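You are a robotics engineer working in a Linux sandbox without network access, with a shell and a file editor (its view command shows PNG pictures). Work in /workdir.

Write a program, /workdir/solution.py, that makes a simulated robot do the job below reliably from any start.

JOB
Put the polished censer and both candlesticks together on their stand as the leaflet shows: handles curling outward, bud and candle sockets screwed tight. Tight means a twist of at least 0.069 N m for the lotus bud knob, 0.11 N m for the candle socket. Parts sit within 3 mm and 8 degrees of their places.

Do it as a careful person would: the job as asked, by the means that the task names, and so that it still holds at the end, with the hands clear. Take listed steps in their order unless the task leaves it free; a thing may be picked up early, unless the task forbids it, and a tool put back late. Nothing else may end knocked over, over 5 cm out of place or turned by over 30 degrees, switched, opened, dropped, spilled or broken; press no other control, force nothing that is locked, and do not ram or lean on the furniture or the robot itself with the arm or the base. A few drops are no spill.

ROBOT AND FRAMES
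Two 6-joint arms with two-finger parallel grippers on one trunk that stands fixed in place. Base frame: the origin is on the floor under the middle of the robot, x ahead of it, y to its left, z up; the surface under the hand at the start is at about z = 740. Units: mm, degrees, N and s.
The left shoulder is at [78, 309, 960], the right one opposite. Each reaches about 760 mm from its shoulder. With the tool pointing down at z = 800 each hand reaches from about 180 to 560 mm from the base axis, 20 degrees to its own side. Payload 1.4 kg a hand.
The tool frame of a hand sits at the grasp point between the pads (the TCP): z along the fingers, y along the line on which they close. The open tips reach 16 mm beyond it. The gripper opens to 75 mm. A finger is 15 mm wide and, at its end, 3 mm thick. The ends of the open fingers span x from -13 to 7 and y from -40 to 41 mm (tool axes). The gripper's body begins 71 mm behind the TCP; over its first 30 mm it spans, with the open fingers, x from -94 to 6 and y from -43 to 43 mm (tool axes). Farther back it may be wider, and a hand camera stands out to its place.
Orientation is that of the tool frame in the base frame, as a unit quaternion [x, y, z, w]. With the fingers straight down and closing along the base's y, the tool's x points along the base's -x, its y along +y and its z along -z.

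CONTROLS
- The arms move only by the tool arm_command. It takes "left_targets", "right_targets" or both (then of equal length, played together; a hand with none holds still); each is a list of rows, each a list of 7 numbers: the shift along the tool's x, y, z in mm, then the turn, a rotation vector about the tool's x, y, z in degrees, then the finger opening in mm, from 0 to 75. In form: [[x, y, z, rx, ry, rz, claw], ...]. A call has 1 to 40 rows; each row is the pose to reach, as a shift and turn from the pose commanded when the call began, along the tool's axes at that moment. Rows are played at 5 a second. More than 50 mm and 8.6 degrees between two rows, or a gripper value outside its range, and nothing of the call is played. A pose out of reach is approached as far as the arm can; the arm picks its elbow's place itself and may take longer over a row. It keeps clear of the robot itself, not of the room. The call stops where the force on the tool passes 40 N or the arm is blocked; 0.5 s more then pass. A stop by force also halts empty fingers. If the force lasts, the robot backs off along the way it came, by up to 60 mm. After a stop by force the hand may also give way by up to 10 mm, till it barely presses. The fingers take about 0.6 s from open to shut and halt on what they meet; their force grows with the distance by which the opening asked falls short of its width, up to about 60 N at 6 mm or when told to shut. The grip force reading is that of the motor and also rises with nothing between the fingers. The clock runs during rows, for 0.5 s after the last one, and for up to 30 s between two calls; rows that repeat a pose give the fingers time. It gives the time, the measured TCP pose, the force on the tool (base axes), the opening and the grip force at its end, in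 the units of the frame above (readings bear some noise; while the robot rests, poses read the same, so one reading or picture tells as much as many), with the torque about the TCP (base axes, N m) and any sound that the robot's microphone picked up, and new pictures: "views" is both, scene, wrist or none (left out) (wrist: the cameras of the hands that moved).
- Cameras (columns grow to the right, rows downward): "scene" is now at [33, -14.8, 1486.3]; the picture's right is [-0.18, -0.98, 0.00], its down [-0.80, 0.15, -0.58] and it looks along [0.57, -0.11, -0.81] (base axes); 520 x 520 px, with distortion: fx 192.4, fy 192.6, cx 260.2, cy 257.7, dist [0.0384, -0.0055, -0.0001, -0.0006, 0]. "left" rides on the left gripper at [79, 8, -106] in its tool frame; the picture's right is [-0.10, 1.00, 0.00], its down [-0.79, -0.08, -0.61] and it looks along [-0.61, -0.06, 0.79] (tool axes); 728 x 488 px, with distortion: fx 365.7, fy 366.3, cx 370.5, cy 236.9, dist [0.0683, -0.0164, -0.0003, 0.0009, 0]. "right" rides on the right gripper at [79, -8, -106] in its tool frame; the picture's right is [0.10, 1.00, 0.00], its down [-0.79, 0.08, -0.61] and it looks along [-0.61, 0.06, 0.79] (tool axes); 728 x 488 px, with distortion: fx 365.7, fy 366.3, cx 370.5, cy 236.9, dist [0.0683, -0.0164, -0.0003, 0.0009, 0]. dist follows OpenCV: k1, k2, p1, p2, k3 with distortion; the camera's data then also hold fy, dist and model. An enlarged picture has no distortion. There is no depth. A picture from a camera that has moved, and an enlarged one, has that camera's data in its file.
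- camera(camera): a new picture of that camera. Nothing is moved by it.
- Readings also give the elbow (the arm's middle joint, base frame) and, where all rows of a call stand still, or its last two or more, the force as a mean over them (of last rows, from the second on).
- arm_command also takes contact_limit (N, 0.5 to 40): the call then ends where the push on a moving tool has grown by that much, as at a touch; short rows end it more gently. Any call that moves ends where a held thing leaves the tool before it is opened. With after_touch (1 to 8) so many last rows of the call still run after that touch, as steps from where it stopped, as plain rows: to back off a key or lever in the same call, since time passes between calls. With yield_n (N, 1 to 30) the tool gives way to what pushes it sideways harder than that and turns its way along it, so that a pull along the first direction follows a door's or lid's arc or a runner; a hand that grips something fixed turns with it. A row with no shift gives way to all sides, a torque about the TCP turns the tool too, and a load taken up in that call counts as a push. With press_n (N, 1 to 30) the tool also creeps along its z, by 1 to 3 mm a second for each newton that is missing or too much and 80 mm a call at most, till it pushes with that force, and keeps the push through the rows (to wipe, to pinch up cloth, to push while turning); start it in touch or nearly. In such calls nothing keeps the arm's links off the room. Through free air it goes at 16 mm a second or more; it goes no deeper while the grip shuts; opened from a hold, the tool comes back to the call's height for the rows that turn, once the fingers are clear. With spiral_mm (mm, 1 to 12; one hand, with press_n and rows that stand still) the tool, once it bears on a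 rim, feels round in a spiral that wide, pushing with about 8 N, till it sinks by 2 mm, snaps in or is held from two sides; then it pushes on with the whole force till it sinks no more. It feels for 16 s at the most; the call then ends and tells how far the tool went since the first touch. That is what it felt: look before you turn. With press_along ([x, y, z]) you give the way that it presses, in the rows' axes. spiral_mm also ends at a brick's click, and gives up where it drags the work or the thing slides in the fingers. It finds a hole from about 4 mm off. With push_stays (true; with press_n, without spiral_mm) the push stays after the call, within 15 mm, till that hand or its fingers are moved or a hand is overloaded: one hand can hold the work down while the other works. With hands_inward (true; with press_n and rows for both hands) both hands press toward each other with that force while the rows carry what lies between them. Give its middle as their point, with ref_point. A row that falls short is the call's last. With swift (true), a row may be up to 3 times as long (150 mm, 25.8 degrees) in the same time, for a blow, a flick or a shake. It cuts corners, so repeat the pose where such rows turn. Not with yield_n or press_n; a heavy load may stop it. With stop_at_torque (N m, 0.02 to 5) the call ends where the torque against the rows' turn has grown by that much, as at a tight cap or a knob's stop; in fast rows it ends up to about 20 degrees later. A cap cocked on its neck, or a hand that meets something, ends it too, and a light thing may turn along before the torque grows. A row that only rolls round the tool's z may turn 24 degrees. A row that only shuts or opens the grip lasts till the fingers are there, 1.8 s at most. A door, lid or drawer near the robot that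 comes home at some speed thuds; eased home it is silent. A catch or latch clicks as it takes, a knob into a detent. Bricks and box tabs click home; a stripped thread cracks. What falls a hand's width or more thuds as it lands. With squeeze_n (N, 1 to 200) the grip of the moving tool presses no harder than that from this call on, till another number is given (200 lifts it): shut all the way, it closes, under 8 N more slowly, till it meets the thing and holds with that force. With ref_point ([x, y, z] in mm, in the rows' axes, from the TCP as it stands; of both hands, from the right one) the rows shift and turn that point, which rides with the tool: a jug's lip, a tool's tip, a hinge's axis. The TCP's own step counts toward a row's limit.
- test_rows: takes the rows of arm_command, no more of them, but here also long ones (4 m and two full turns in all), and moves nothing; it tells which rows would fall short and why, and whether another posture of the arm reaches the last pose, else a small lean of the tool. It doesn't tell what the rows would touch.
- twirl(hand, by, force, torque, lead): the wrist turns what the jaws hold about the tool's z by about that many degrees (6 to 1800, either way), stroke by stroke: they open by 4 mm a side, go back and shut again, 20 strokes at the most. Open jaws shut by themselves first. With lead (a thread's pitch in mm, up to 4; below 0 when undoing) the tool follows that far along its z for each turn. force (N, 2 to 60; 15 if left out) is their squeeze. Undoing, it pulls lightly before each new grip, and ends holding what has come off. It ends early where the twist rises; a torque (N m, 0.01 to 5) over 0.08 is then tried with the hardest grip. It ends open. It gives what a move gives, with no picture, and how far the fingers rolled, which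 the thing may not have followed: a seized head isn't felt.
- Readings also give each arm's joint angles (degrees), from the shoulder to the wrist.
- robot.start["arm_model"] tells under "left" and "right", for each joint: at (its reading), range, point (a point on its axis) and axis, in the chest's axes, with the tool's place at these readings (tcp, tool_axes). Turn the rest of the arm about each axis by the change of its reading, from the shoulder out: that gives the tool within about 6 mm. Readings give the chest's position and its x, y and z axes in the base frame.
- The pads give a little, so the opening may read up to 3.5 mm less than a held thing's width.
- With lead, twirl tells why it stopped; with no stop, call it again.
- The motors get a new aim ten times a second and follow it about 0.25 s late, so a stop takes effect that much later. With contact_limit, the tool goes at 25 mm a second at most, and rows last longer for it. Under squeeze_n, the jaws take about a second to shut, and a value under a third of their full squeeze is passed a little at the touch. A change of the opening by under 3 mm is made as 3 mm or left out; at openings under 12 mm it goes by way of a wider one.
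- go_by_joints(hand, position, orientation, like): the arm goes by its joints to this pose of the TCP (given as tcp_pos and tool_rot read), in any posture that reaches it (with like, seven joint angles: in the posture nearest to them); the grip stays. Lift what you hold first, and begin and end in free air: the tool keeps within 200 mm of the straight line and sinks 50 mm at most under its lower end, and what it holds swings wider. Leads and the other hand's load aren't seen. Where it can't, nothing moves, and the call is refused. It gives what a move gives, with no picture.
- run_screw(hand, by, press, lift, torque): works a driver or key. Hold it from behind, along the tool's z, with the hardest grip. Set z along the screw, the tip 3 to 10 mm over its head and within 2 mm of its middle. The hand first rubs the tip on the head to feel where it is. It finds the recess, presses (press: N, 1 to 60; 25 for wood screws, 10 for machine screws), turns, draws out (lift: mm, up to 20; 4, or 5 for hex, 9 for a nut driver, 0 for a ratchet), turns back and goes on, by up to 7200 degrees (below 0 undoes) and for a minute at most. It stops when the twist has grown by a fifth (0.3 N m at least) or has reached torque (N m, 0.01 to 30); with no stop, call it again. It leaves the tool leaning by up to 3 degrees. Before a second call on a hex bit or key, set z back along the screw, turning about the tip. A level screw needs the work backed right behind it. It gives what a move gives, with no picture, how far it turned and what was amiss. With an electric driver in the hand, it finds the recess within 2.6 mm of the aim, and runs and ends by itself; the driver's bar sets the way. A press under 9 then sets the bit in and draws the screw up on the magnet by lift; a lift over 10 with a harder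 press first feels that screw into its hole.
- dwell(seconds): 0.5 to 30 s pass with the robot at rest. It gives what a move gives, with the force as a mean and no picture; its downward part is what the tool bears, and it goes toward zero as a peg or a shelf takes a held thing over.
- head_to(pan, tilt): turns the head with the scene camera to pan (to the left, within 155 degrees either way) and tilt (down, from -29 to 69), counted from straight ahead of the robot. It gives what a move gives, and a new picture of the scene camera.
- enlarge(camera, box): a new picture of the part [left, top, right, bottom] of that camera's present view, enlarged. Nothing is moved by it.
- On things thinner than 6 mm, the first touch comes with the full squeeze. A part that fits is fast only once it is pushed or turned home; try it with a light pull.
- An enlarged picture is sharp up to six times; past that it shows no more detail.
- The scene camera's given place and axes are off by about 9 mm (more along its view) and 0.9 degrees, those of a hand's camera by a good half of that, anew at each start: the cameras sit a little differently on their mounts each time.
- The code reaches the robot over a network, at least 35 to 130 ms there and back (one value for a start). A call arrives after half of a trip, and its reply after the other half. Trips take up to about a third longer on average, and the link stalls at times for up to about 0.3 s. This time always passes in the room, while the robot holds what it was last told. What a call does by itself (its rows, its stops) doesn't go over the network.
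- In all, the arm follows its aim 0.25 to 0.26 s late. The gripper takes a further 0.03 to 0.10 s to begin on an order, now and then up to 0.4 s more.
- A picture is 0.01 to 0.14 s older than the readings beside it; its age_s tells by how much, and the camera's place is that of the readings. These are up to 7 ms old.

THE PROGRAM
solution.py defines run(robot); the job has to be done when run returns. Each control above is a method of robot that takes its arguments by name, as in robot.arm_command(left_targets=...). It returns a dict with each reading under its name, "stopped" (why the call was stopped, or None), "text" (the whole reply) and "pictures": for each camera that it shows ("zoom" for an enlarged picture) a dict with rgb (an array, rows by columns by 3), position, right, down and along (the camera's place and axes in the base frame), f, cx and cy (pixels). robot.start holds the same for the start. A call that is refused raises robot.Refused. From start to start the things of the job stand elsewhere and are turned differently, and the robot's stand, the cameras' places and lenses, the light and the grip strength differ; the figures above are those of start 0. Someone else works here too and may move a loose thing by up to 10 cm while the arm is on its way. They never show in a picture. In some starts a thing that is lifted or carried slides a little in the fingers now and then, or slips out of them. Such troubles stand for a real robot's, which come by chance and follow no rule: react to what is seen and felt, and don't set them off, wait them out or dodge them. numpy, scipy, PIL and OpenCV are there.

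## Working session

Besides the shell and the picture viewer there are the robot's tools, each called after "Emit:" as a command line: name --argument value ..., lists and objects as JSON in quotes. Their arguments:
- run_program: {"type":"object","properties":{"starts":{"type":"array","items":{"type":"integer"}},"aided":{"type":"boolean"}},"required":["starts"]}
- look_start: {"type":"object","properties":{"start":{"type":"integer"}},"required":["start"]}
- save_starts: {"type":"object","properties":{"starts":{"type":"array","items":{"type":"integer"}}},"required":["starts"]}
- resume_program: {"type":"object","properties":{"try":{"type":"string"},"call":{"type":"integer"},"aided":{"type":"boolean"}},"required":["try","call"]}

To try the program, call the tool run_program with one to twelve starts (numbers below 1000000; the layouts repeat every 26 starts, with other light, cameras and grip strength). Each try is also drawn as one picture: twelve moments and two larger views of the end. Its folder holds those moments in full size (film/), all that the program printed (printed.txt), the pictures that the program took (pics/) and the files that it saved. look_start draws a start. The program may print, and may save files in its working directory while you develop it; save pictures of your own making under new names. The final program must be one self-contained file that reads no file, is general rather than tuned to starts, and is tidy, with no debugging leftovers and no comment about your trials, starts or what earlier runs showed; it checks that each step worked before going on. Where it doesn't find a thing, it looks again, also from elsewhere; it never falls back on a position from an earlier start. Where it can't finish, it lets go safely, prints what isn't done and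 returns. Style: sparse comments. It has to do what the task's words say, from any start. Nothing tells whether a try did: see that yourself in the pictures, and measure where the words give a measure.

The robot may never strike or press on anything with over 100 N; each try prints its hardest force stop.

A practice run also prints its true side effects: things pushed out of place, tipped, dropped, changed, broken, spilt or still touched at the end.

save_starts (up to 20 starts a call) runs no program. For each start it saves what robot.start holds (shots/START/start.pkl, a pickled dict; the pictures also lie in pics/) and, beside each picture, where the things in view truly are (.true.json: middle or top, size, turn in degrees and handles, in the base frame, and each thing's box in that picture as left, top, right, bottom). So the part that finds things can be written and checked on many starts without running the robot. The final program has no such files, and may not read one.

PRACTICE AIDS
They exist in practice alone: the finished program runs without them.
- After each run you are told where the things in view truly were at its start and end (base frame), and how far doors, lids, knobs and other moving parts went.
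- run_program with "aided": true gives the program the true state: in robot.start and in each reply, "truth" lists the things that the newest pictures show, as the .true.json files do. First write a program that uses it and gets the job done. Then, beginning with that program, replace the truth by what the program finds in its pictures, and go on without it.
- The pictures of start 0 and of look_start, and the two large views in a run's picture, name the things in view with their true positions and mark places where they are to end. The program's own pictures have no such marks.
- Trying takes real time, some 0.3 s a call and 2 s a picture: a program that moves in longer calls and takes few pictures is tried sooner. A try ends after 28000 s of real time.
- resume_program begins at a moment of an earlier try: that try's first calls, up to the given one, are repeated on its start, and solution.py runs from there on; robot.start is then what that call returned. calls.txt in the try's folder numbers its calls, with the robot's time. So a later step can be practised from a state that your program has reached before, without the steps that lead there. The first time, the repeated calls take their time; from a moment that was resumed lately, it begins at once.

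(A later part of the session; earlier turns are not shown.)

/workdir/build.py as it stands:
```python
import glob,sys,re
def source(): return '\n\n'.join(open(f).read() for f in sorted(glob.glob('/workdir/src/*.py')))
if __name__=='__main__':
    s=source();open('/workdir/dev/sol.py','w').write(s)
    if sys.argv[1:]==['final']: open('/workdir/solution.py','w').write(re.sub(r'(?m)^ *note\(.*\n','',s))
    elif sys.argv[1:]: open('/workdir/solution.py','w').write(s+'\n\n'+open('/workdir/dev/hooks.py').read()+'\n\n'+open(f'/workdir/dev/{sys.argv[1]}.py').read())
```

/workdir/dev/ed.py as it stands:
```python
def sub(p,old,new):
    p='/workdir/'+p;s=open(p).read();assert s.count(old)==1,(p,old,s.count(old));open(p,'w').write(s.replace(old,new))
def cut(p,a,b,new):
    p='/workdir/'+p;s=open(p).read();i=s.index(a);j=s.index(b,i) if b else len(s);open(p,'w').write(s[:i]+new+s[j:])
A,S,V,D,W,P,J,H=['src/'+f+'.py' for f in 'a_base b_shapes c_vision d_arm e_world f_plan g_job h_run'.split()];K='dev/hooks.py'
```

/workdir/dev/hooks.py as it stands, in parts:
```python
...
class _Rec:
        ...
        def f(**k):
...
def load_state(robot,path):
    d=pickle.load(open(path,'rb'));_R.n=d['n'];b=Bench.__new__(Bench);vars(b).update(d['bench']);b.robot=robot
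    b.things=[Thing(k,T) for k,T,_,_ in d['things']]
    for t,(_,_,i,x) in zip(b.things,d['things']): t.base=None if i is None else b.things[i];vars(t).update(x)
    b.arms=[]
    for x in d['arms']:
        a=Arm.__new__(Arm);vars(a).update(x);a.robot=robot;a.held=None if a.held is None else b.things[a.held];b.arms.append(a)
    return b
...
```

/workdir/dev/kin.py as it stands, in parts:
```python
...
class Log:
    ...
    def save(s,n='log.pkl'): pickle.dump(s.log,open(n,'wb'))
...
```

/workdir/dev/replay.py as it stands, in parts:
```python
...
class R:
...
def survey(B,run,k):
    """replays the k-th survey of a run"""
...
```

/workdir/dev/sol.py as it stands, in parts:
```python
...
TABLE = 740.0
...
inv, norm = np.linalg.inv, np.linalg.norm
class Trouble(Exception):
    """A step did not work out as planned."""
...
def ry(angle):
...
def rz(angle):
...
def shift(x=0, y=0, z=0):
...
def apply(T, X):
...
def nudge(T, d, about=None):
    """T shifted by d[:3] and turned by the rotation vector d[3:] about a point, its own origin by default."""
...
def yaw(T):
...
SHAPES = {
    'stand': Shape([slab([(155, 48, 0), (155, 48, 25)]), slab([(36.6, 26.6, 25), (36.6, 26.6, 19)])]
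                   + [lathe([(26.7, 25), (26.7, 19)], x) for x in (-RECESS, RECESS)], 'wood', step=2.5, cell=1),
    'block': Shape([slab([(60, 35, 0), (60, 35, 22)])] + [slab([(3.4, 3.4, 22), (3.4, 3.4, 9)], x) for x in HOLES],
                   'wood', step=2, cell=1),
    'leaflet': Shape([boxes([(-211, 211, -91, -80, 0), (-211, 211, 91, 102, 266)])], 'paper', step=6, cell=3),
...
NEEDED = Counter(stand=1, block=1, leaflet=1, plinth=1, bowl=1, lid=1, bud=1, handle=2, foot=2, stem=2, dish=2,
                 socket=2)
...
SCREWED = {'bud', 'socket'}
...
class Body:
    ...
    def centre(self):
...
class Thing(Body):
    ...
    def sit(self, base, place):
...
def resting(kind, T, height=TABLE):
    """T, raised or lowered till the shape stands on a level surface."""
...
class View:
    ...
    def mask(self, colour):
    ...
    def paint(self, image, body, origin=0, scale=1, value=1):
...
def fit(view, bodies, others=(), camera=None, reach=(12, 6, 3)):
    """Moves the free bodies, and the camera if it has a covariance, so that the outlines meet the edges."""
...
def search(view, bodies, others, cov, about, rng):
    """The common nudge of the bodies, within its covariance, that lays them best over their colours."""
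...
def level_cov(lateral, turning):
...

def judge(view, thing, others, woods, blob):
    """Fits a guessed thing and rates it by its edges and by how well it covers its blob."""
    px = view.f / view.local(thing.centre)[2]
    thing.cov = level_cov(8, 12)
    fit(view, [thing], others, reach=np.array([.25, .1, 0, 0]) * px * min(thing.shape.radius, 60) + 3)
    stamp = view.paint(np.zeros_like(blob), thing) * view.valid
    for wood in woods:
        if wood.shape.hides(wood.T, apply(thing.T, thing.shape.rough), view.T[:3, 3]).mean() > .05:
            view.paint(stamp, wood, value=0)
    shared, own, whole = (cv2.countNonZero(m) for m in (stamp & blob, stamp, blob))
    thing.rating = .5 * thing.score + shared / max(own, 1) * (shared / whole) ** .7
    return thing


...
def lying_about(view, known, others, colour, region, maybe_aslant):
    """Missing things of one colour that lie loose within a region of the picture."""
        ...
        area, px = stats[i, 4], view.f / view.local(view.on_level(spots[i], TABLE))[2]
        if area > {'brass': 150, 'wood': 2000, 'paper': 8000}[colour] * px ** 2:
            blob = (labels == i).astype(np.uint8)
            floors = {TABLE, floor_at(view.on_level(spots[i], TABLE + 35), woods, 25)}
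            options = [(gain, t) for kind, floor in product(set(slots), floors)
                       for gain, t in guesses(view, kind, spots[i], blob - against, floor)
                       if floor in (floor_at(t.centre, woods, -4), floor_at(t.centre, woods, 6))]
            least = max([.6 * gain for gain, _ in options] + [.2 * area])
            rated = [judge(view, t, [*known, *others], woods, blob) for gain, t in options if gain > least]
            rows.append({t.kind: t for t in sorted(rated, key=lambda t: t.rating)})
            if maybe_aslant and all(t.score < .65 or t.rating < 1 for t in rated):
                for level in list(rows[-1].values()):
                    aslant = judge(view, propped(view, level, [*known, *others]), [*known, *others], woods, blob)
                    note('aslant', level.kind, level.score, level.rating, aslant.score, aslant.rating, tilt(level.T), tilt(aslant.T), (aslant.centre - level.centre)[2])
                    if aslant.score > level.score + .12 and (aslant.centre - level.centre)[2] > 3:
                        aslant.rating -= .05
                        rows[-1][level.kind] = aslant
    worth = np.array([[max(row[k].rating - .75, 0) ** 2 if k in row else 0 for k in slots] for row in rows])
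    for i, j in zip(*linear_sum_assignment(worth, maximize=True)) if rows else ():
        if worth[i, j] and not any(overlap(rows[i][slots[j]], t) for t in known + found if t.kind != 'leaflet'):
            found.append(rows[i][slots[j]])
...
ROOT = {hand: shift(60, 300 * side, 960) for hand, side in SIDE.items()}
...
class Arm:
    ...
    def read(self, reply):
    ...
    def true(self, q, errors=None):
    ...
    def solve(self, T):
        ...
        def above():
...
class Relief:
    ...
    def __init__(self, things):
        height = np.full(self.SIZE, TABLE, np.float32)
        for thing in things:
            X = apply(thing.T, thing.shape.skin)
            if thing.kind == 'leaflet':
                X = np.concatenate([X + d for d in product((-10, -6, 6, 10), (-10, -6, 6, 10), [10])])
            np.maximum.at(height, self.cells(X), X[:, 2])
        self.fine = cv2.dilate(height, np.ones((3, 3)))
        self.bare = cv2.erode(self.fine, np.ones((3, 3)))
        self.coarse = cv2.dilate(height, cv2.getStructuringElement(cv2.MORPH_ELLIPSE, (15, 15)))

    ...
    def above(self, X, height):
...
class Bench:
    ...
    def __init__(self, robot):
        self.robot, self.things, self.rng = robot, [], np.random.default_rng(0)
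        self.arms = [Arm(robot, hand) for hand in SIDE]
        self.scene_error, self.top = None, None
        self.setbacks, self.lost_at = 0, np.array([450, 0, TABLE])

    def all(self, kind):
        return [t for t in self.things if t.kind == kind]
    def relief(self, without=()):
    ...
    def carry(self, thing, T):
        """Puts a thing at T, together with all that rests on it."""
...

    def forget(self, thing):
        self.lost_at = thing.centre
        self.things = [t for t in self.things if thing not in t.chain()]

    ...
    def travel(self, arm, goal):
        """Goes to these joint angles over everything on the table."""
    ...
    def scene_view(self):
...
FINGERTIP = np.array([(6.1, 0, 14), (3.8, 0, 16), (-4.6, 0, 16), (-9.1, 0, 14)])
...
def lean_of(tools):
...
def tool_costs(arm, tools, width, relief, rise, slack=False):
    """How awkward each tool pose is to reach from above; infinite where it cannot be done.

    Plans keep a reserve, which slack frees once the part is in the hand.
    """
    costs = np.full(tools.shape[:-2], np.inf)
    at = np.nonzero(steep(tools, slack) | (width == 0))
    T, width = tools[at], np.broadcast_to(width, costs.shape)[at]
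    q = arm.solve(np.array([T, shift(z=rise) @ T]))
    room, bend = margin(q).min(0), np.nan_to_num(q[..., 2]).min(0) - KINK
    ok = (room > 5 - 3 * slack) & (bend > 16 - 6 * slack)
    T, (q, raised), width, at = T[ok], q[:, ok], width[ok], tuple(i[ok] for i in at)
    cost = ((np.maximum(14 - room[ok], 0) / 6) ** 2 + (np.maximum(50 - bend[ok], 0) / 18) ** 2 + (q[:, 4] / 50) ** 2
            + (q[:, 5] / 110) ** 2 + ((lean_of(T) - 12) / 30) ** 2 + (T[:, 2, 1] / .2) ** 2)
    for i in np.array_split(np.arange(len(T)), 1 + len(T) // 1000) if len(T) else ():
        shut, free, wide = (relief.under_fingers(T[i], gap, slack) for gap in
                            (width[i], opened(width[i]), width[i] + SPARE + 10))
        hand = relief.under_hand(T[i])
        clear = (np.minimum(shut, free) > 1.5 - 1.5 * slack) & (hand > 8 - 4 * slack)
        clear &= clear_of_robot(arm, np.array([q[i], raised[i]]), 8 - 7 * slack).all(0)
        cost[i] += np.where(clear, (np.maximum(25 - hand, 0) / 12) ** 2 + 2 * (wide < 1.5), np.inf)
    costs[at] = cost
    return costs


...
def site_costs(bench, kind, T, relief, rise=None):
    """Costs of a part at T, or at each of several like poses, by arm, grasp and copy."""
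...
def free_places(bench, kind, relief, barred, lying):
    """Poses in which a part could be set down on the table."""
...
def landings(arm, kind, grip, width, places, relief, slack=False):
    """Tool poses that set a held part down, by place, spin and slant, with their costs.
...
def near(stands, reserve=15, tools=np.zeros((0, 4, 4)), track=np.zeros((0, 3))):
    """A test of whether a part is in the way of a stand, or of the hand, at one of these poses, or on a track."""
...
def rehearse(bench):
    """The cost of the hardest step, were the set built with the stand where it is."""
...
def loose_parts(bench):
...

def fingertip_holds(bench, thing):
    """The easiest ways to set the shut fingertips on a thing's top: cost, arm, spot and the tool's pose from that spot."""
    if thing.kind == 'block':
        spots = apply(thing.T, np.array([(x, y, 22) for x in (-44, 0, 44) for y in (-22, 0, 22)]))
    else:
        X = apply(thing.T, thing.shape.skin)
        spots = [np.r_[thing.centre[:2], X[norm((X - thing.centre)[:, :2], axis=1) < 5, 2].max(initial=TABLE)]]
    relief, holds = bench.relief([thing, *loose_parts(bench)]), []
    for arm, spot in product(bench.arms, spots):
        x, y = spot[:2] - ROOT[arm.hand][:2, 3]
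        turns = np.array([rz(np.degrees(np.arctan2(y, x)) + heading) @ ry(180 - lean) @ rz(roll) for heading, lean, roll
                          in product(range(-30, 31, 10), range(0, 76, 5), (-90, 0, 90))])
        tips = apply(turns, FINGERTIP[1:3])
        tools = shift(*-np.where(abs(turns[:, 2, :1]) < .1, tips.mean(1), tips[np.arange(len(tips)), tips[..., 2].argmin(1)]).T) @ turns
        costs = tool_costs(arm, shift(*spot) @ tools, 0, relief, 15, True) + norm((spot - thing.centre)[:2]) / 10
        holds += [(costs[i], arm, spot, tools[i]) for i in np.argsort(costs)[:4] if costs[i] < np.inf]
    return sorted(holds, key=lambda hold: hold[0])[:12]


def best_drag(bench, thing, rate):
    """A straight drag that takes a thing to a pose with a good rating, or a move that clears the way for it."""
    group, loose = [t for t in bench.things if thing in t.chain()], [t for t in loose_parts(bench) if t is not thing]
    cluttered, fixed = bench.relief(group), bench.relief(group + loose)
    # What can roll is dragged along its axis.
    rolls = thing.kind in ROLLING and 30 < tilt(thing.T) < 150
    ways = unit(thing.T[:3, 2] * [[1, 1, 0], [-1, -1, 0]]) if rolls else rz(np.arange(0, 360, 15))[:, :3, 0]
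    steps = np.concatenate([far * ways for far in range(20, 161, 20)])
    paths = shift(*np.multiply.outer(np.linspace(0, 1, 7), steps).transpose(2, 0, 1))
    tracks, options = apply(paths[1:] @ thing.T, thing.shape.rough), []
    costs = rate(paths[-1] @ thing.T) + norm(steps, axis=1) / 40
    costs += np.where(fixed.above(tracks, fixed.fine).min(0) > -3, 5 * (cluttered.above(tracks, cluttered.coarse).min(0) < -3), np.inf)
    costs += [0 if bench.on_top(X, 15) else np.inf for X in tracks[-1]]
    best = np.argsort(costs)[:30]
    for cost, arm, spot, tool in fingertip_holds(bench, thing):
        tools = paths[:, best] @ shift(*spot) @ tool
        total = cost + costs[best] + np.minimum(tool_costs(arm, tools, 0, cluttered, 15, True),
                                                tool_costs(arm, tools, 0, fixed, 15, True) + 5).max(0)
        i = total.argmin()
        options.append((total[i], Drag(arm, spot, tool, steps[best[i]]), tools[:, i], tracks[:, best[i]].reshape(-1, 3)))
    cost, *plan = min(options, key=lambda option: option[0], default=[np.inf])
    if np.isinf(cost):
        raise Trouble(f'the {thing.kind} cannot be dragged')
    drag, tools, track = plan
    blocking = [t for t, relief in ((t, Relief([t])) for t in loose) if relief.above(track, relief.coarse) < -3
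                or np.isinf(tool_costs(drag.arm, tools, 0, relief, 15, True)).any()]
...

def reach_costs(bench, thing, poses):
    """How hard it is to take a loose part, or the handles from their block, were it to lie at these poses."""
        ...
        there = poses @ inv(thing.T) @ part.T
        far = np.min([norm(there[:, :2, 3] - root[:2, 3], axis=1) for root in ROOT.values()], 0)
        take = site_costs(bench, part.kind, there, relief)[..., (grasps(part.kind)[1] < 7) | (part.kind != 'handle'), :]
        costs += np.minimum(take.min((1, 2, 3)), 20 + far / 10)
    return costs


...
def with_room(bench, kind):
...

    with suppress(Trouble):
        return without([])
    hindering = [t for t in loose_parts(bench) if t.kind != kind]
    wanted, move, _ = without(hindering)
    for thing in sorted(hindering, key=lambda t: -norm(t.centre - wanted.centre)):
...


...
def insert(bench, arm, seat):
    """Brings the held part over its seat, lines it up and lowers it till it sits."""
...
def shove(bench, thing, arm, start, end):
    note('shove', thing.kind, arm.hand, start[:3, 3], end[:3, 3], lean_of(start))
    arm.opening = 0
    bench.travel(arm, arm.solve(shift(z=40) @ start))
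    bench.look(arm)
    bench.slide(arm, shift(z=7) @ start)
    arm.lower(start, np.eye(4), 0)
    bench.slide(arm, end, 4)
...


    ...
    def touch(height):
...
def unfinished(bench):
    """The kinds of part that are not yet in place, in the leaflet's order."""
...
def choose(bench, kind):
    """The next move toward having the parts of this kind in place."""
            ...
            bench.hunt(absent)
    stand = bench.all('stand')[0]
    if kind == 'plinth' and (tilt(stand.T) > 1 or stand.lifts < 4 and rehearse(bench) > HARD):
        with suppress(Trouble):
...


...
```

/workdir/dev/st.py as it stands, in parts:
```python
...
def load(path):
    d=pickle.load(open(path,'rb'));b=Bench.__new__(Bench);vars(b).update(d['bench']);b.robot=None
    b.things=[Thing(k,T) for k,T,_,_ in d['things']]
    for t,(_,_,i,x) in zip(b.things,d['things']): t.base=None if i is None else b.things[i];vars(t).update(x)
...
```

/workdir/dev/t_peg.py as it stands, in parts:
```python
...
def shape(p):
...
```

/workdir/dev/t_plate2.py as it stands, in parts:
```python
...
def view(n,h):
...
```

```bash
cd /workdir/dev; cat > t_leaf2.py <<'E'
from replay import *
import types
B=load('/workdir/runs/061_start7/state_cal.pkl')
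fs=sorted(glob.glob(f'/workdir/runs/061_start7/pics/*.png'),key=lambda f:int(f.split('/')[-1].split('_')[0]))
i=[i for i,f in enumerate(fs) if 'scene' in f][1]
B.robot=R(fs[i:]);v=B.scene_view()
j=sol.judge
def judge(v,t,*a):
    b=t.centre,yaw(t.T);j(v,t,*a)
    if t.kind=='leaflet': print(b,t.centre,yaw(t.T),t.score,t.rating)
    return t
sol.judge=judge
blue = cv2.morphologyEx(v.mask('table'), cv2.MORPH_OPEN, np.ones((15, 15)))
top = cv2.fillConvexPoly(np.zeros_like(blue), cv2.convexHull(cv2.findNonZero(blue)), 1)
print(lying_about(v,[],[],'paper',top,False))
t=Thing('leaflet',resting('leaflet',shift(640,-380)@rz(-135)@shift(*-SHAPES['leaflet'].mid)))
im=np.dstack([v.mask('paper')*200,top*80,v.paint(np.zeros_like(top),t)*200]).astype(np.uint8)
Image.fromarray(im).resize((979,460)).save('/workdir/v/a.png')
E
OPENBLAS_NUM_THREADS=1 python t_leaf2.py
```

```text
(array([ 662.78, -368.88,  873.  ]), np.float64(-130.0)) [ 658.8  -385.24  873.  ] -129.84738037625578 0.18552037711859945 0.5304228602662161
(array([ 678.41, -383.79,  873.  ]), np.float64(-140.0)) [ 657.82 -382.61  873.  ] -138.06207303655154 0.3037383532708426 0.5933395824395791
(array([ 662.8 , -379.85,  873.  ]), np.float64(-149.99999999999997)) [ 653.03 -380.99  873.  ] -142.26680579496394 0.24406175394284024 0.571570828175217
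(array([ 662.83, -401.79,  873.  ]), np.float64(-120.00000000000001)) [ 670.7 -398.3  873. ] -124.61693178723404 0.17741702811908883 0.49997730603413015
[]
```

View /workdir/v/a.png

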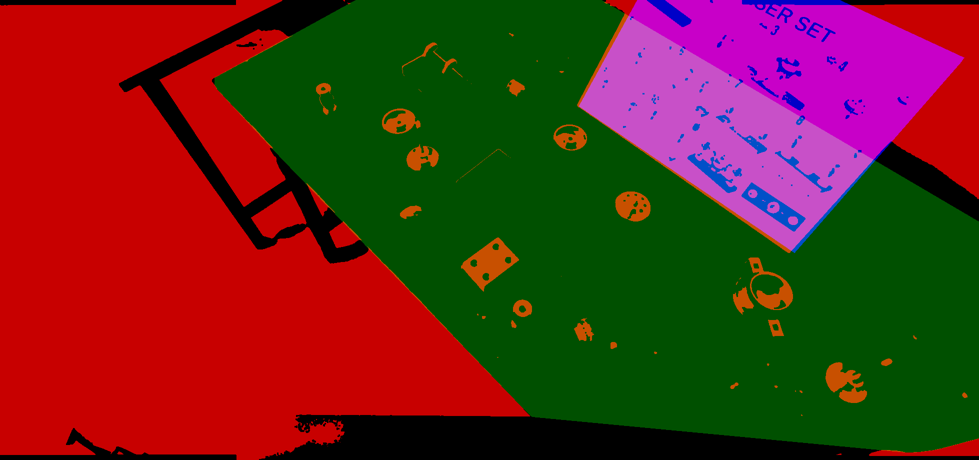

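```bash
cd /workdir; cat dev/t_find.py; python - <<'E'
import sys;sys.path.insert(0,'/workdir/dev')
from ed import *
sub(V,"def judge(view, thing, others, woods, blob):","def judge(view, thing, others, woods, blob, region):")
sub(V,"stamp = view.paint(np.zeros_like(blob), thing) * view.valid","stamp = view.paint(np.zeros_like(blob), thing) * view.valid * region")
sub(V,"rated = [judge(view, t, [*known, *others], woods, blob) for gain, t in options if gain > least]","rated = [judge(view, t, [*known, *others], woods, blob, region) for gain, t in options if gain > least]")
sub(V,"[*known, *others]), [*known, *others], woods, blob)","[*known, *others]), [*known, *others], woods, blob, region)")
E
python build.py; cd dev; OPENBLAS_NUM_THREADS=1 python t_leaf2.py; cat > t_leaf3.py <<'E'
from replay import *
import re
for run in sorted(glob.glob('/workdir/runs/04[89]_*')+glob.glob('/workdir/runs/05[46]_*')+['/workdir/runs/061_start7']):
    B=load('/workdir/runs/061_start7/state_cal.pkl')
    fs=sorted(glob.glob(f'{run}/pics/*.png'),key=lambda f:int(f.split('/')[-1].split('_')[0]))
    i=[i for i,f in enumerate(fs) if 'scene' in f][1]
    B.robot=R(fs[i:]);v=B.scene_view()
    blue = cv2.morphologyEx(v.mask('table'), cv2.MORPH_OPEN, np.ones((15, 15)))
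    top = cv2.fillConvexPoly(np.zeros_like(blue), cv2.convexHull(cv2.findNonZero(blue)), 1)
    s=int(run.split('start')[1])%26
    tr=[t for f in glob.glob(f'/workdir/shots/{s}/pics/*scene.true.json') for t in json.load(open(f)) if 'leaf' in t['name']]
    for t in lying_about(v,[],[],'paper',top,False):
        print(run[-10:],t.centre.round(),round(float(yaw(t.T))),round(t.score,2),round(t.rating,2),[(x['centre'],x['yaw']) for x in tr])
E
OPENBLAS_NUM_THREADS=1 python t_leaf3.py
```

```text
import time;t=time.time()
from sol import *
from dbg import *
print('import',time.time()-t)
M=pickle.load(open('mosaics.pkl','rb'));ims=[]
for s,(m,truth) in M.items():
    t=time.time();v=View(m);T=find(v,[]);t=time.time()-t
    print(s,f'{t:.1f}s missing',dict(NEEDED-Counter(b.kind for b in T)),' '.join(f'{b.kind[:4]}{b.rating:.2f}'+''.join(f'({k[:3]}{r:.2f})' for k,r in getattr(b,'alt',{}).items() if k!=b.kind and r>b.rating-.25) for b in T))
    for b in T: b.cov=level_cov(15,5);b.base=None
    fit(v,[b for b in T if b.kind!='leaflet'],camera=spread([6,6,9,.9,.9,.9]),reach=(8,4,3,3))
    A,B=[],[];msg=''
    for tr in truth:
        c=[b for b in T if b.kind==kind_of(tr)]
        if not c: continue
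        b=min(c,key=lambda b:norm(b.centre-tr['centre']));A.append(b.centre[:2]);B.append(tr['centre'][:2])
        if b.kind not in ROUND or tr['tilt']>45: msg+=f" {b.kind[:4]} {wrap(yaw(b.T)-tr['yaw'],360 if b.kind in('handle','bud','socket') else 180):.0f}"
    A,B=np.array(A),np.array(B);a=(A-A.mean(0))@[1,1j];b=(B-B.mean(0))@[1,1j];k=(a.conj()@b)/(a.conj()@a)
    print('   off',(A-B).mean(0),'rot %.2f scale %.4f'%(np.degrees(np.angle(k)),abs(k)),'res',abs(a*k/abs(k)-b).round(1),msg)
    ims.append(overlay(globals(),v,T))

(array([ 662.78, -368.88,  873.  ]), np.float64(-130.0)) [ 658.8  -385.24  873.  ] -129.84738037625578 0.18552037711859945 0.9466016800153706
(array([ 678.41, -383.79,  873.  ]), np.float64(-140.0)) [ 657.82 -382.61  873.  ] -138.06207303655154 0.3037383532708426 1.0072848128927856
(array([ 662.8 , -379.85,  873.  ]), np.float64(-149.99999999999997)) [ 653.03 -380.99  873.  ] -142.26680579496394 0.24406175394284024 0.9831812030882204
(array([ 662.83, -401.79,  873.  ]), np.float64(-120.00000000000001)) [ 670.7 -398.3  873. ] -124.61693178723404 0.17741702811908883 0.9323469982149826
[<sol.Thing object at 0x7f4a55fe5b50>]
48_start16 [821. -21. 873.] -92 0.32 1.02 []
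48_start17 [840.  99. 873.] -87 0.74 1.26 []
48_start18 [ 793. -165.  873.] -102 0.65 1.22 []
48_start19 [ 887. -136.  873.] -93 0.74 1.26 []
49_start20 [857.  42. 873.] -90 0.45 1.11 []
49_start21 [769. -70. 873.] -91 0.72 1.29 []
49_start22 [ 712. -134.  873.] -88 0.62 1.2 []
49_start23 [ 752. -107.  873.] -84 0.53 1.14 []
49_start24 [768.  46. 873.] -89 0.67 1.23 []
49_start25 [826.  56. 873.] -99 0.68 1.23 []Traceback (most recent call last):
  File "/workdir/dev/t_leaf3.py", line 11, in <module>
    tr=[t for f in glob.glob(f'/workdir/shots/{s}/pics/*scene.true.json') for t in json.load(open(f)) if 'leaf' in t['name']]
                                                                                                                   ~^^^^^^^^
TypeError: string indices must be integers, not 'str'
```

```bash
cd /workdir/dev; python - <<'E'
s=open('t_leaf3.py').read()
s=s.replace("for t in json.load(open(f)) if","for d in [json.load(open(f))] for t in (d if isinstance(d,list) else d['things']) if")
s=s.replace("[(x['centre'],x['yaw']) for x in tr])","""[(x['centre'],x['yaw']) for x in tr],end=' -> ')
        t.cov=level_cov(20,5);fit(v,[t],reach=(48,32,16,8,4));print(t.centre.round(),round(float(yaw(t.T))),round(t.score,2))""")
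open('t_leaf3.py','w').write(s)
E
OPENBLAS_NUM_THREADS=1 python t_leaf3.py
```

```text
48_start16 [821. -21. 873.] -92 0.32 1.02 [] -> [806. -22. 873.] -85 0.57
48_start17 [840.  99. 873.] -87 0.74 1.26 [] -> [840.  99. 873.] -87 0.72
48_start18 [ 793. -165.  873.] -102 0.65 1.22 [] -> [ 790. -175.  873.] -101 0.6
48_start19 [ 887. -136.  873.] -93 0.74 1.26 [] -> [ 887. -136.  873.] -93 0.72
49_start20 [857.  42. 873.] -90 0.45 1.11 [] -> [851.  39. 873.] -87 0.59
49_start21 [769. -70. 873.] -91 0.72 1.29 [] -> [769. -70. 873.] -91 0.72
49_start22 [ 712. -134.  873.] -88 0.62 1.2 [] -> [ 712. -125.  873.] -88 0.7
49_start23 [ 752. -107.  873.] -84 0.53 1.14 [] -> [752. -97. 873.] -84 0.77
49_start24 [768.  46. 873.] -89 0.67 1.23 [] -> [767.  37. 873.] -90 0.69
49_start25 [826.  56. 873.] -99 0.68 1.23 [] -> [823.  48. 873.] -99 0.7
54_start26 [882.  42. 873.] -98 0.75 1.27 [] -> [881.  42. 873.] -99 0.65
54_start27 [791.  81. 873.] -91 0.62 1.16 [] -> [788.  73. 873.] -91 0.7
54_start28 [870. -26. 873.] -100 0.7 1.26 [] -> [869. -25. 873.] -100 0.74
54_start29 [883.  59. 873.] -96 0.77 1.28 [] -> [882.  59. 873.] -97 0.68
56_start30 [781. -46. 873.] -83 0.58 1.19 [] -> [770. -39. 873.] -83 0.82
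56_start31 [888.  12. 873.] -81 0.52 1.13 [] -> [882.  13. 873.] -78 0.81
56_start32 [855. 212. 873.] -89 0.49 1.05 [] -> [828. 211. 873.] -91 0.73
56_start34 [799. -38. 873.] -94 0.71 1.26 [] -> [798. -47. 873.] -94 0.71
56_start35 [790. 161. 873.] -88 0.64 1.23 [] -> [790. 161. 873.] -88 0.65
56_start36 [ 747. -141.  873.] -84 0.56 1.18 [] -> [ 742. -134.  873.] -87 0.56
56_start37 [775.  -2. 873.] -89 0.35 1.05 [] -> [772.   7. 873.] -87 0.58
56_start38 [843.  37. 873.] -106 0.39 1.09 [] -> [839.  37. 873.] -100 0.7
061_start7 [ 658. -383.  873.] -138 0.3 1.01 [([640.0, -380.0, 873.0], -135.0)] -> [ 646. -383.  873.] -136 0.51
```

```bash
cd /workdir; python - <<'E'
import sys;sys.path.insert(0,'/workdir/dev')
from ed import *
sub(V,"""    thing.cov = level_cov(8, 12)
    fit(view, [thing], others, reach=np.array([.25, .1, 0, 0]) * px * min(thing.shape.radius, 60) + 3)
""","""    if thing.kind == 'leaflet':
        thing.cov = level_cov(20, 5)
        fit(view, [thing], others, reach=np.array([45, 30, 15]) * px)
    thing.cov = level_cov(8, 12)
    fit(view, [thing], others, reach=np.array([.25, .1, 0, 0]) * px * min(thing.shape.radius, 60) + 3)
""")
E
python build.py; cd dev; OPENBLAS_NUM_THREADS=1 python t_leaf3.py
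```

```text
48_start16 [800. -22. 873.] -84 0.8 1.35 [] -> [800. -22. 873.] -83 0.8
48_start17 [840.  99. 873.] -87 0.73 1.25 [] -> [834.  99. 873.] -89 0.54
48_start18 [ 791. -175.  873.] -102 0.66 1.24 [] -> [ 790. -175.  873.] -102 0.6
48_start19 [ 887. -136.  873.] -93 0.74 1.26 [] -> [ 887. -136.  873.] -94 0.67
49_start20 [852.  39. 873.] -88 0.65 1.23 [] -> [851.  39. 873.] -87 0.59
49_start21 [769. -70. 873.] -91 0.72 1.29 [] -> [769. -70. 873.] -91 0.72
49_start22 [ 712. -125.  873.] -88 0.71 1.27 [] -> [ 712. -125.  873.] -88 0.7
49_start23 [752. -97. 873.] -84 0.77 1.29 [] -> [752. -97. 873.] -84 0.76
49_start24 [767.  37. 873.] -90 0.68 1.24 [] -> [767.  37. 873.] -90 0.69
49_start25 [823.  48. 873.] -99 0.71 1.29 [] -> [823.  48. 873.] -99 0.71
54_start26 [880.  42. 873.] -99 0.68 1.24 [] -> [880.  42. 873.] -99 0.65
54_start27 [788.  73. 873.] -91 0.71 1.25 [] -> [788.  73. 873.] -91 0.7
54_start28 [867. -26. 873.] -100 0.81 1.32 [] -> [869. -25. 873.] -100 0.74
54_start29 [882.  59. 873.] -97 0.7 1.25 [] -> [882.  59. 873.] -97 0.69
56_start30 [770. -39. 873.] -83 0.82 1.36 [] -> [770. -39. 873.] -83 0.82
56_start31 [881.  13. 873.] -77 0.76 1.28 [] -> [875.  12. 873.] -76 0.56
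56_start32 [827. 211. 873.] -91 0.77 1.3 [] -> [819. 211. 873.] -91 0.78
56_start34 [798. -47. 873.] -94 0.72 1.28 [] -> [798. -47. 873.] -94 0.7
56_start35 [790. 161. 873.] -88 0.65 1.23 [] -> [790. 161. 873.] -88 0.65
56_start36 [ 745. -133.  873.] -85 0.7 1.27 [] -> [ 742. -134.  873.] -87 0.55
56_start37 [772.   7. 873.] -87 0.59 1.21 [] -> [772.   7. 873.] -87 0.58
56_start38 [839.  37. 873.] -100 0.69 1.26 [] -> [839.  37. 873.] -100 0.67
061_start7 [ 673. -400.  873.] -136 0.44 1.01 [([640.0, -380.0, 873.0], -135.0)] -> [ 673. -400.  873.] -136 0.43
```

```bash
cd /workdir; python - <<'E'
import sys;sys.path.insert(0,'/workdir/dev')
from ed import *
sub(V,"""        thing.cov = level_cov(20, 5)
        fit(view, [thing], others, reach=np.array([45, 30, 15]) * px)
""","""        d = search(view, [thing], others, level_cov(25, 6), thing.centre, np.random.default_rng(0))
        thing.T = nudge(thing.T, d, thing.centre)
""")
E
python build.py; cd dev; OPENBLAS_NUM_THREADS=1 python t_leaf3.py | sed 's/->.*//'
```

```text
48_start16 [800. -22. 873.] -84 0.8 1.35 [] 
48_start17 [829.  92. 873.] -87 0.76 1.31 [] 
48_start18 [ 781. -168.  873.] -102 0.74 1.32 [] 
48_start19 [ 878. -134.  873.] -93 0.84 1.34 [] 
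49_start20 [849.  38. 873.] -88 0.64 1.23 [] 
49_start21 [761. -71. 873.] -91 0.76 1.32 [] 
49_start22 [ 711. -125.  873.] -88 0.65 1.25 [] 
49_start23 [747. -97. 873.] -82 0.49 1.17 [] 
49_start24 [758.  38. 873.] -90 0.63 1.25 [] 
49_start25 [822.  48. 873.] -99 0.8 1.33 [] 
54_start26 [876.  42. 873.] -100 0.5 1.17 [] 
54_start27 [780.  73. 873.] -91 0.82 1.32 [] 
54_start28 [863. -35. 873.] -102 0.62 1.24 [] 
54_start29 [872.  61. 873.] -96 0.77 1.32 [] 
56_start30 [770. -39. 873.] -83 0.82 1.36 [] 
56_start31 [871.   8. 873.] -78 0.81 1.34 [] 
56_start32 [819. 211. 873.] -91 0.87 1.38 [] 
56_start34 [787. -44. 873.] -94 0.69 1.3 [] 
56_start35 [783. 161. 873.] -91 0.52 1.18 [] 
56_start36 [ 737. -133.  873.] -85 0.83 1.37 [] 
56_start37 [772.   7. 873.] -87 0.59 1.21 [] 
56_start38 [839.  37. 873.] -100 0.69 1.26 [] 
061_start7 [ 646. -383.  873.] -136 0.51 1.15 [([640.0, -380.0, 873.0], -135.0)] 
```

```bash
cd /workdir/dev; cat > t_7d.py <<'E'
from replay import *
sol.note=lambda *a,**k:print(*a) if a[0].startswith('drag') else None
B=load('/workdir/runs/061_start7/state_end.pkl')
fs=sorted(glob.glob(f'/workdir/runs/061_start7/pics/*.png'),key=lambda f:int(f.split('/')[-1].split('_')[0]))
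i=[i for i,f in enumerate(fs) if 'scene' in f][-1]
B.robot=R(fs[i:]);B.park=lambda *a:None;B.survey()
print([(t.kind,t.centre[:2].round()) for t in B.things]);print(B.top.round().tolist())
for a in B.arms: print(a.errors.round(1))
blk=B.all('block')[0]
for far in 60,80,100,120,140,160:
    print(far,reach_costs(B,blk,np.array([shift(*far*rz(w)[:2,0])@blk.T for w in range(135,241,15)])).round())
dish=max(B.all('dish'),key=lambda t:t.centre[1])
print(site_costs(B,'dish',dish.T,B.relief([dish])).min(-1).round())
P=free_places(B,'dish',B.relief([dish]),near(B.all('stand')[0].T),False);print(P[:,:2,3].tolist())
print(rehearse(B))
B.robot=None
pickle.dump([(t.kind,t.T) for t in B.all('leaflet')],open('leaf7.pkl','wb'))
E
OPENBLAS_NUM_THREADS=1 python t_7d.py
```

```text
[('block', array([778., 100.])), ('stand', array([459., -90.])), ('handle', array([763.,  74.])), ('handle', array([805., 111.])), ('stem', array([709., 290.])), ('dish', array([672., 160.])), ('dish', array([ 638., -140.])), ('foot', array([ 270., -268.])), ('lid', array([ 497., -228.])), ('bud', array([446.,  91.])), ('plinth', array([396.,  -4.])), ('bowl', array([ 332., -375.])), ('stem', array([311., -44.])), ('socket', array([ 294., -132.])), ('foot', array([ 229., -467.])), ('socket', array([719., -76.])), ('leaflet', array([ 663., -427.]))]
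[[165.0, -619.0], [156.0, -579.0], [152.0, -562.0], [151.0, -552.0], [149.0, -540.0], [149.0, -535.0], [149.0, -518.0], [188.0, -58.0], [189.0, -54.0], [566.0, 322.0], [586.0, 342.0], [606.0, 362.0], [742.0, 494.0], [759.0, 509.0], [791.0, 519.0], [793.0, 518.0], [796.0, 516.0], [1009.0, 304.0], [1024.0, 289.0], [1032.0, -240.0], [483.0, -780.0]]
[-0.2  2.2 -0.2 -1.9 -0.1  0.5 -7.8  8.7  2.8 -0.2 -1.8  0.   1.1  0.1  0.2 -0.  -0.  -0. ]
[ 0.1  0.5 -1.   4.3  2.9 -0.4 10.3 10.2  0.1  0.1  0.4 -0.1  0.2 -0.5  0.2 -0.2 -0.   0. ]
60 [179.  96.  95.  96. 179. 181. 184. 187.]
80 [ 94.  92.  91.  91.  93.  96. 182. 186.]
100 [ 91.  89.   7.   7.   9.  93. 180. 185.]
120 [ 89.   6.   5.   5.   5.   9.  96. 183.]
140 [  6.   4.   3.   3.   4.   6.  94. 181.]
160 [  5.   3.   3.   3.   3.   5. 173. 178.]
[[inf inf inf inf inf inf inf inf inf inf inf inf inf inf inf  1.  2. inf inf inf inf]
 [inf inf inf inf inf inf inf inf inf inf inf inf inf inf inf inf inf inf inf inf inf]]
[[570.0, 150.0], [450.0, -360.0], [570.0, 180.0], [450.0, -390.0], [480.0, -360.0], [270.0, -540.0], [330.0, -540.0], [360.0, -510.0], [570.0, 120.0], [420.0, -300.0], [450.0, -300.0], [480.0, -330.0], [540.0, -300.0], [360.0, -480.0], [300.0, -510.0], [450.0, -330.0], [570.0, -270.0], [300.0, -540.0], [540.0, 150.0], [390.0, -450.0], [330.0, -480.0], [510.0, -330.0], [330.0, -510.0], [360.0, -540.0]]
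inf
```

```bash
cd /workdir/dev; cat > t_leaf2.py <<'E'
from replay import *
import types
B=load('/workdir/runs/061_start7/state_cal.pkl')
fs=sorted(glob.glob(f'/workdir/runs/061_start7/pics/*.png'),key=lambda f:int(f.split('/')[-1].split('_')[0]))
j=sol.judge
def judge(v,t,*a):
    b=t.centre,yaw(t.T);j(v,t,*a)
    if t.kind=='leaflet': print(b,t.centre,yaw(t.T),t.score,t.rating)
    return t
sol.judge=judge
for i in [i for i,f in enumerate(fs) if 'scene' in f][1:]:
  B.robot=R(fs[i:]);v=B.scene_view();v.T=v.T@B.scene_error
  blue = cv2.morphologyEx(v.mask('table'), cv2.MORPH_OPEN, np.ones((15, 15)))
  top = cv2.fillConvexPoly(np.zeros_like(blue), cv2.convexHull(cv2.findNonZero(blue)), 1)
  t,=lying_about(v,[],[],'paper',top,False);print()
im=np.dstack([v.mask('paper')*200,top*80,v.paint(np.zeros_like(top),t)*200]).astype(np.uint8)
Image.fromarray(im).resize((979,460)).save('/workdir/v/a.png')
E
OPENBLAS_NUM_THREADS=1 python t_leaf2.py | sed 's/np.float64//'| cut -c1-150
```

```text
(array([ 668.09, -383.43,  873.  ]), (-140.0)) [ 646.72 -385.66  873.  ] -135.40203694122886 0.5561473824493969 1.178612013998174
(array([ 667.96, -372.3 ,  873.  ]), (-130.0)) [ 646.72 -385.67  873.  ] -135.40469493295666 0.556371474092824 1.1787240598198876
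(array([ 668.21, -394.57,  873.  ]), (-149.99999999999997)) [ 646.79 -385.74  873.  ] -135.45651899000583 0.5507724578248044 1.1760459706276951
(array([ 652.89, -401.64,  873.  ]), (-120.00000000000001)) [ 646.7  -385.63  873.  ] -135.43154605563385 0.5602717891911512 1.1811045939650215

(array([ 682.02, -415.72,  873.  ]), (-140.0)) [ 663.22 -426.66  873.  ] -138.16645189144447 0.6113269754559449 1.2053055262286216
(array([ 682.02, -415.72,  873.  ]), (-130.0)) [ 663.23 -426.67  873.  ] -138.16149467352528 0.6087463115335103 1.2040151942674042
(array([ 682.15, -426.96,  873.  ]), (-149.99999999999997)) [ 663.22 -426.66  873.  ] -138.1647367478477 0.6116388120709737 1.205461444536136
(array([ 682.41, -449.46,  873.  ]), (-120.00000000000001)) [ 663.22 -426.67  873.  ] -138.15905970302478 0.6082361816787253 1.2037526699568148

(array([ 682.04, -415.71,  873.  ]), (-140.0)) [ 663.23 -426.67  873.  ] -138.16412726190856 0.6101596489226171 1.2046987787052448
(array([ 682.04, -415.71,  873.  ]), (-130.0)) [ 663.21 -426.66  873.  ] -138.14654528238108 0.6084544977267844 1.2039655496015769
(array([ 682.17, -426.96,  873.  ]), (-149.99999999999997)) [ 663.23 -426.67  873.  ] -138.16047744930867 0.6086225140091023 1.203922751875912
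(array([ 682.43, -449.46,  873.  ]), (-120.00000000000001)) [ 663.21 -426.65  873.  ] -138.1435013432504 0.6074484933473046 1.203425252333384

(array([ 682.09, -427.08,  873.  ]), (-140.0)) [ 663.22 -426.66  873.  ] -138.16284881713636 0.6117950637090697 1.2060695098830023
(array([ 681.96, -415.83,  873.  ]), (-130.0)) [ 663.23 -426.67  873.  ] -138.1615630298883 0.6100109269287647 1.2051774414928498
(array([ 682.09, -427.08,  873.  ]), (-149.99999999999997)) [ 663.22 -426.67  873.  ] -138.15102601924067 0.6077762692001425 1.2041793821766489
(array([ 682.35, -449.58,  873.  ]), (-120.00000000000001)) [ 663.23 -426.67  873.  ] -138.15745937579578 0.6088337455085522 1.204581396219583

(array([ 682.03, -415.71,  873.  ]), (-140.0)) [ 663.22 -426.66  873.  ] -138.16260970252588 0.6110685686352174 1.205109811921569
(array([ 682.03, -415.71,  873.  ]), (-130.0)) [ 663.21 -426.65  873.  ] -138.14201829605432 0.6077014485655999 1.2034933867330357
(array([ 682.16, -426.96,  873.  ]), (-149.99999999999997)) [ 663.22 -426.67  873.  ] -138.16410050270522 0.6099928106545216 1.2045719329312212
(array([ 682.42, -449.46,  873.  ]), (-120.00000000000001)) [ 663.21 -426.65  873.  ] -138.14544925288718 0.6087208382755644 1.204003081588018

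(array([ 682.04, -415.7 ,  873.  ]), (-140.0)) [ 663.22 -426.66  873.  ] -138.1623274923736 0.6117644342649646 1.2052635129958558
(array([ 682.04, -415.7 ,  873.  ]), (-130.0)) [ 663.23 -426.67  873.  ] -138.16128096152968 0.6095163027459152 1.2041394472363312
(array([ 682.17, -426.95,  873.  ]), (-149.99999999999997)) [ 663.23 -426.67  873.  ] -138.16472774268456 0.6107056991821603 1.2047341454544536
(array([ 682.42, -449.45,  873.  ]), (-120.00000000000001)) [ 663.23 -426.67  873.  ] -138.16022159034677 0.60922292488569 1.2039852965654374
```

View /workdir/v/a.png

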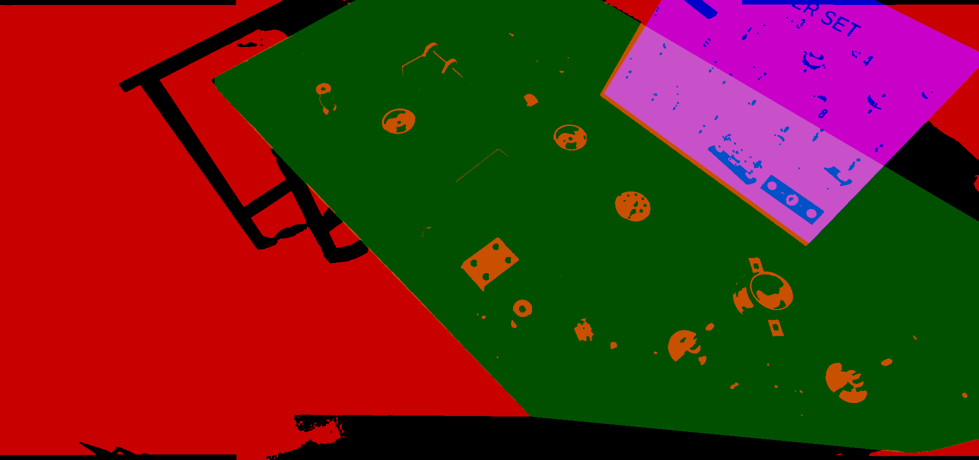

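```bash
cd /workdir; python - <<'E'
import sys;sys.path.insert(0,'/workdir/dev')
from ed import *
sub(P,"""+ (q[:, 5] / 110) ** 2 + ((lean_of(T) - 12) / 30) ** 2 + (T[:, 2, 1] / .2) ** 2)""","""+ (q[:, 5] / 110) ** 2 + ((lean_of(T) - 12) / 30) ** 2 + (width > 0) * (T[:, 2, 1] / .2) ** 2)""")
cut(P,"def fingertip_holds(","def best_drag(",'''def fingertip_holds(bench, thing):
    """The easiest ways to set the shut fingertips on a thing's top: cost, arm, spot and the tool's pose from that spot."""
    if thing.kind == 'block':
        spots = apply(thing.T, np.array([(x, y, 22) for x in (-44, 0, 44) for y in (-22, 0, 22)]))
    else:
        X = apply(thing.T, thing.shape.skin)
        spots = [np.r_[thing.centre[:2], X[norm((X - thing.centre)[:, :2], axis=1) < 5, 2].max(initial=TABLE)]]
    relief = bench.relief([thing, *loose_parts(bench)])
    for arm, spot, roll in product(bench.arms, spots, (-90, 0, 90)):
        x, y = spot[:2] - ROOT[arm.hand][:2, 3]
        turns = rz(np.degrees(np.arctan2(y, x)) + np.arange(-30, 31, 10))[:, None] @ ry(180 - np.arange(0, 76, 5))
        tools = turns.reshape(-1, 4, 4) @ rz(roll) @ shift(*-FINGERTIP[1] * (roll == 0, 0, 1))
        costs = tool_costs(arm, shift(*spot) @ tools, 0, relief, 15, True) + norm((spot - thing.centre)[:2]) / 10
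        yield from [(costs[i], arm, spot, tools[i]) for i in np.argsort(costs)[:3] if costs[i] < np.inf]


''')
sub(P,"5 * (cluttered.above(tracks","12 * (cluttered.above(tracks")
sub(P,"tool_costs(arm, tools, 0, fixed, 15, True) + 5).max(0)","tool_costs(arm, tools, 0, fixed, 15, True) + 8).max(0)")
sub(P,"def reach_costs(",'''def fetch(bench):
    """A move toward having everything within reach, or the block back in its place once its handles are out."""
    for thing in loose_parts(bench) + bench.all('block') if bench.drags < 12 else ():
        if distance_out(thing.T) > 620 and reach_costs(bench, thing, thing.T[None])[0] > 20:
            with suppress(Trouble):
                return best_drag(bench, thing, lambda poses: reach_costs(bench, thing, poses))
    if bench.block_astray() and bench.drags < 16 and sum(t.home for t in bench.all('handle')) == NEEDED['handle']:
        return best_drag(bench, bench.all('block')[0], lambda poses: norm((poses - bench.block_place)[:, :2, 3], axis=1) / 2)
    raise Trouble('nothing can be fetched')


def distance_out(T):
    return np.min([norm(T[..., :2, 3] - root[:2, 3], axis=-1) for root in ROOT.values()], 0)


def reach_costs(''')
sub(P,"""        far = np.min([norm(there[:, :2, 3] - root[:2, 3], axis=1) for root in ROOT.values()], 0)
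""","")
sub(P,"20 + far / 10)","20 + distance_out(there) / 10)")
sub(W,"""        self.setbacks, self.lost_at = 0, np.array([450, 0, TABLE])
""","""        self.setbacks, self.lost_at = 0, np.array([450, 0, TABLE])
        self.drags, self.block_place = 0, None
""")
sub(W,"""    def forget(self, thing):""",'''    def block_astray(self):
        """Whether the block lies off the place from which it was dragged."""
        return self.block_place is not None and any(norm((t.T - self.block_place)[:2, 3]) > 30 for t in self.all('block'))

    def forget(self, thing):''')
sub(J,"""    arm.opening = 0
    bench.travel(arm, arm.solve(touch(15)))""","""    arm.opening = 0
    bench.drags += 1
    if thing.kind == 'block' and bench.block_place is None:
        bench.block_place = thing.T
    bench.travel(arm, arm.solve(touch(15)))""")
sub(H,"""    stand = bench.all('stand')[0]
""","""    with suppress(Trouble):
        return fetch(bench)
    stand = bench.all('stand')[0]
""")
s=open('/workdir/dev/st.py').read().replace("b.robot=None\n","b.robot=None;vars(b).setdefault('drags',0);vars(b).setdefault('block_place',None)\n",1);open('/workdir/dev/st.py','w').write(s)
s=open('/workdir/dev/hooks.py').read().replace("b.robot=robot\n","b.robot=robot;vars(b).setdefault('drags',0);vars(b).setdefault('block_place',None)\n",1);open('/workdir/dev/hooks.py','w').write(s)
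E
python build.py; cd dev; cat > ideal.py <<'E'
from replay import *
def ideal(B,n=40,verbose=True):
    B.hunt=lambda k:None
    for i in range(n):
        if not unfinished(B): break
        t0=time.time()
        try: th,m,seat=choose(B,unfinished(B)[0])
        except Trouble as e:
            print('  TROUBLE',e);B.setbacks+=1
            if B.setbacks>3: return False
            continue
        c=th.centre
        if isinstance(m,Drag):
            B.drags+=1
            if th.kind=='block' and B.block_place is None: B.block_place=th.T
            B.carry(th,shift(*m.step)@th.T);what='drag'
        elif isinstance(m.places,np.ndarray):
            tools,costs=landings(m.arm,th.kind,inv(m.tool),m.width,m.places,B.relief([th]),True)
            k=(costs.min((1,2))+m.onward).argmin();th.base=None;th.T=m.places[k];th.lifts+=1;what='put %.0f'%m.cost
        else:
            s=m.places or seat;th.sit(s.base,s.T);th.lifts+=1;what='seat %.0f'%m.cost
            if th.kind in SCREWED: th.home=True
            if th.home: B.setbacks=0
        if verbose: print(f'  {th.kind} {m.arm.hand} {what}',c.round(),'->',th.centre.round(),th.home,f'{time.time()-t0:.0f}s')
    return not unfinished(B)
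if __name__=='__main__':
    sol.note=lambda *a,**k:print('     ',*a) if a[0].startswith('drag') else None
    B=load('/workdir/runs/061_start7/state_cal.pkl')
    B.things.append(Thing('leaflet',resting('leaflet',shift(646,-383)@rz(-136)@shift(*-SHAPES['leaflet'].mid))))
    print(ideal(B))
E
OPENBLAS_NUM_THREADS=1 python ideal.py
```

```text
      drag plan socket 23.048236147319837 right [752.22 -50.96 762.6 ] [ -98.83 -125.83    0.  ] [17. 78. 50. -7.  4. 95.] ['dish']
  dish right put 7 [ 638. -141.  746.] -> [ 450. -300.  746.] False 1s
      drag plan socket 9.596192323216266 right [752.22 -50.96 762.6 ] [ -98.83 -125.83    0.  ] [17. 78. 50. -7.  4. 95.] []
  socket right drag [752. -51. 752.] -> [ 653. -177.  752.] False 0s
      drag plan block 31.891568399660564 left [764.22 116.26 762.  ] [-154.55   41.41    0.  ] [-14.  83.  45.  -6.  -7. -95.] ['dish', 'foot']
  foot left put 9 [589. 111. 794.] -> [ 270. -270.  794.] False 2s
      drag plan block 26.639693846784816 left [764.22 116.26 762.  ] [-154.55   41.41    0.  ] [-14.  83.  45.  -6.  -7. -95.] ['dish']
  socket left put 17 [ 294. -133.  752.] -> [270. -90. 752.] False 13s
      drag plan block 26.639693846784816 left [764.22 116.26 762.  ] [-154.55   41.41    0.  ] [-14.  83.  45.  -6.  -7. -95.] ['dish']
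  stand right put 62 [459. -90. 752.] -> [ 460. -120.  752.] True 11s
      drag plan block 17.161079308936166 left [730.89  87.55 762.  ] [-121.24  -70.      0.  ] [-16.  76.  55.  -4.  -6. -96.] []
  block left drag [779. 100. 751.] -> [657.  30. 751.] False 1s
  stem right put 6 [311. -44. 768.] -> [ 570. -210.  768.] False 15s
  plinth left put 6 [396.  -3. 751.] -> [570. 180. 751.] False 11s
  socket right put 11 [270. -90. 752.] -> [ 390. -540.  755.] False 13s
  bud right put 20 [483. 123. 751.] -> [ 330. -480.  751.] False 12s
  stand left put 27 [ 460. -120.  752.] -> [380.  20. 752.] True 9s
  stand left put 22 [380.  20. 752.] -> [380.  20. 752.] True 10s
  stand left put 22 [380.  20. 752.] -> [380.  20. 752.] True 10s
  plinth left seat 2 [570. 180. 751.] -> [380.  20. 770.] True 0s
  bowl right seat 0 [ 332. -375.  774.] -> [380.  20. 808.] True 0s
  lid right seat 0 [ 498. -228.  758.] -> [380.  20. 855.] True 0s
  bud right put 11 [ 330. -480.  751.] -> [ 330. -510.  756.] False 4s
  bud right seat 0 [ 330. -510.  756.] -> [380.  20. 880.] True 0s
  TROUBLE no handle is within reach
  TROUBLE no handle is within reach
  handle left seat 46 [643.   4. 778.] -> [358. -19. 843.] False 0s
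  handle right seat 19 [358. -19. 843.] -> [344. -20. 843.] True 0s
  TROUBLE no handle is within reach
  TROUBLE no handle is within reach
  handle left seat 48 [685.  40. 778.] -> [417.  46. 843.] False 0s
  handle left seat 19 [417.  46. 843.] -> [416.  60. 843.] True 0s
      drag plan block 25.333368483277567 left [657.34  29.59 762.  ] [84.85 84.85  0.  ] [-32.  69.  70. -11. -14.  79.] []
  block left drag [657.  30. 751.] -> [742. 114. 751.] False 3s
      drag plan block 10.437054365669752 left [727.83 131.11 762.  ] [ 34.64 -20.     0.  ] [-13.  72.  64.  -9.  -6. -96.] []
  block left drag [742. 114. 751.] -> [777.  94. 751.] False 2s
  foot right seat 1 [ 270. -270.  794.] -> [303. -65. 813.] True 0s
  foot right put 8 [ 228. -467.  794.] -> [ 270. -240.  794.] False 4s
  foot left seat 2 [ 270. -240.  794.] -> [457. 105. 813.] True 0s
  stem right seat 0 [ 570. -210.  768.] -> [303. -65. 820.] True 0s
  stem left seat 5 [709. 291. 768.] -> [457. 105. 820.] True 0s
  dish right seat 0 [ 450. -300.  746.] -> [303. -65. 854.] True 0s
  dish left seat 4 [672. 160. 746.] -> [457. 105. 854.] True 0s
  socket right seat 0 [ 390. -540.  755.] -> [303. -65. 872.] True 0s
  socket right put 18 [ 653. -177.  752.] -> [ 510. -180.  752.] False 4s
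  socket right put 12 [ 510. -180.  752.] -> [ 270. -210.  755.] False 4s
  socket left seat 1 [ 270. -210.  755.] -> [457. 105. 872.] True 0s
True
```

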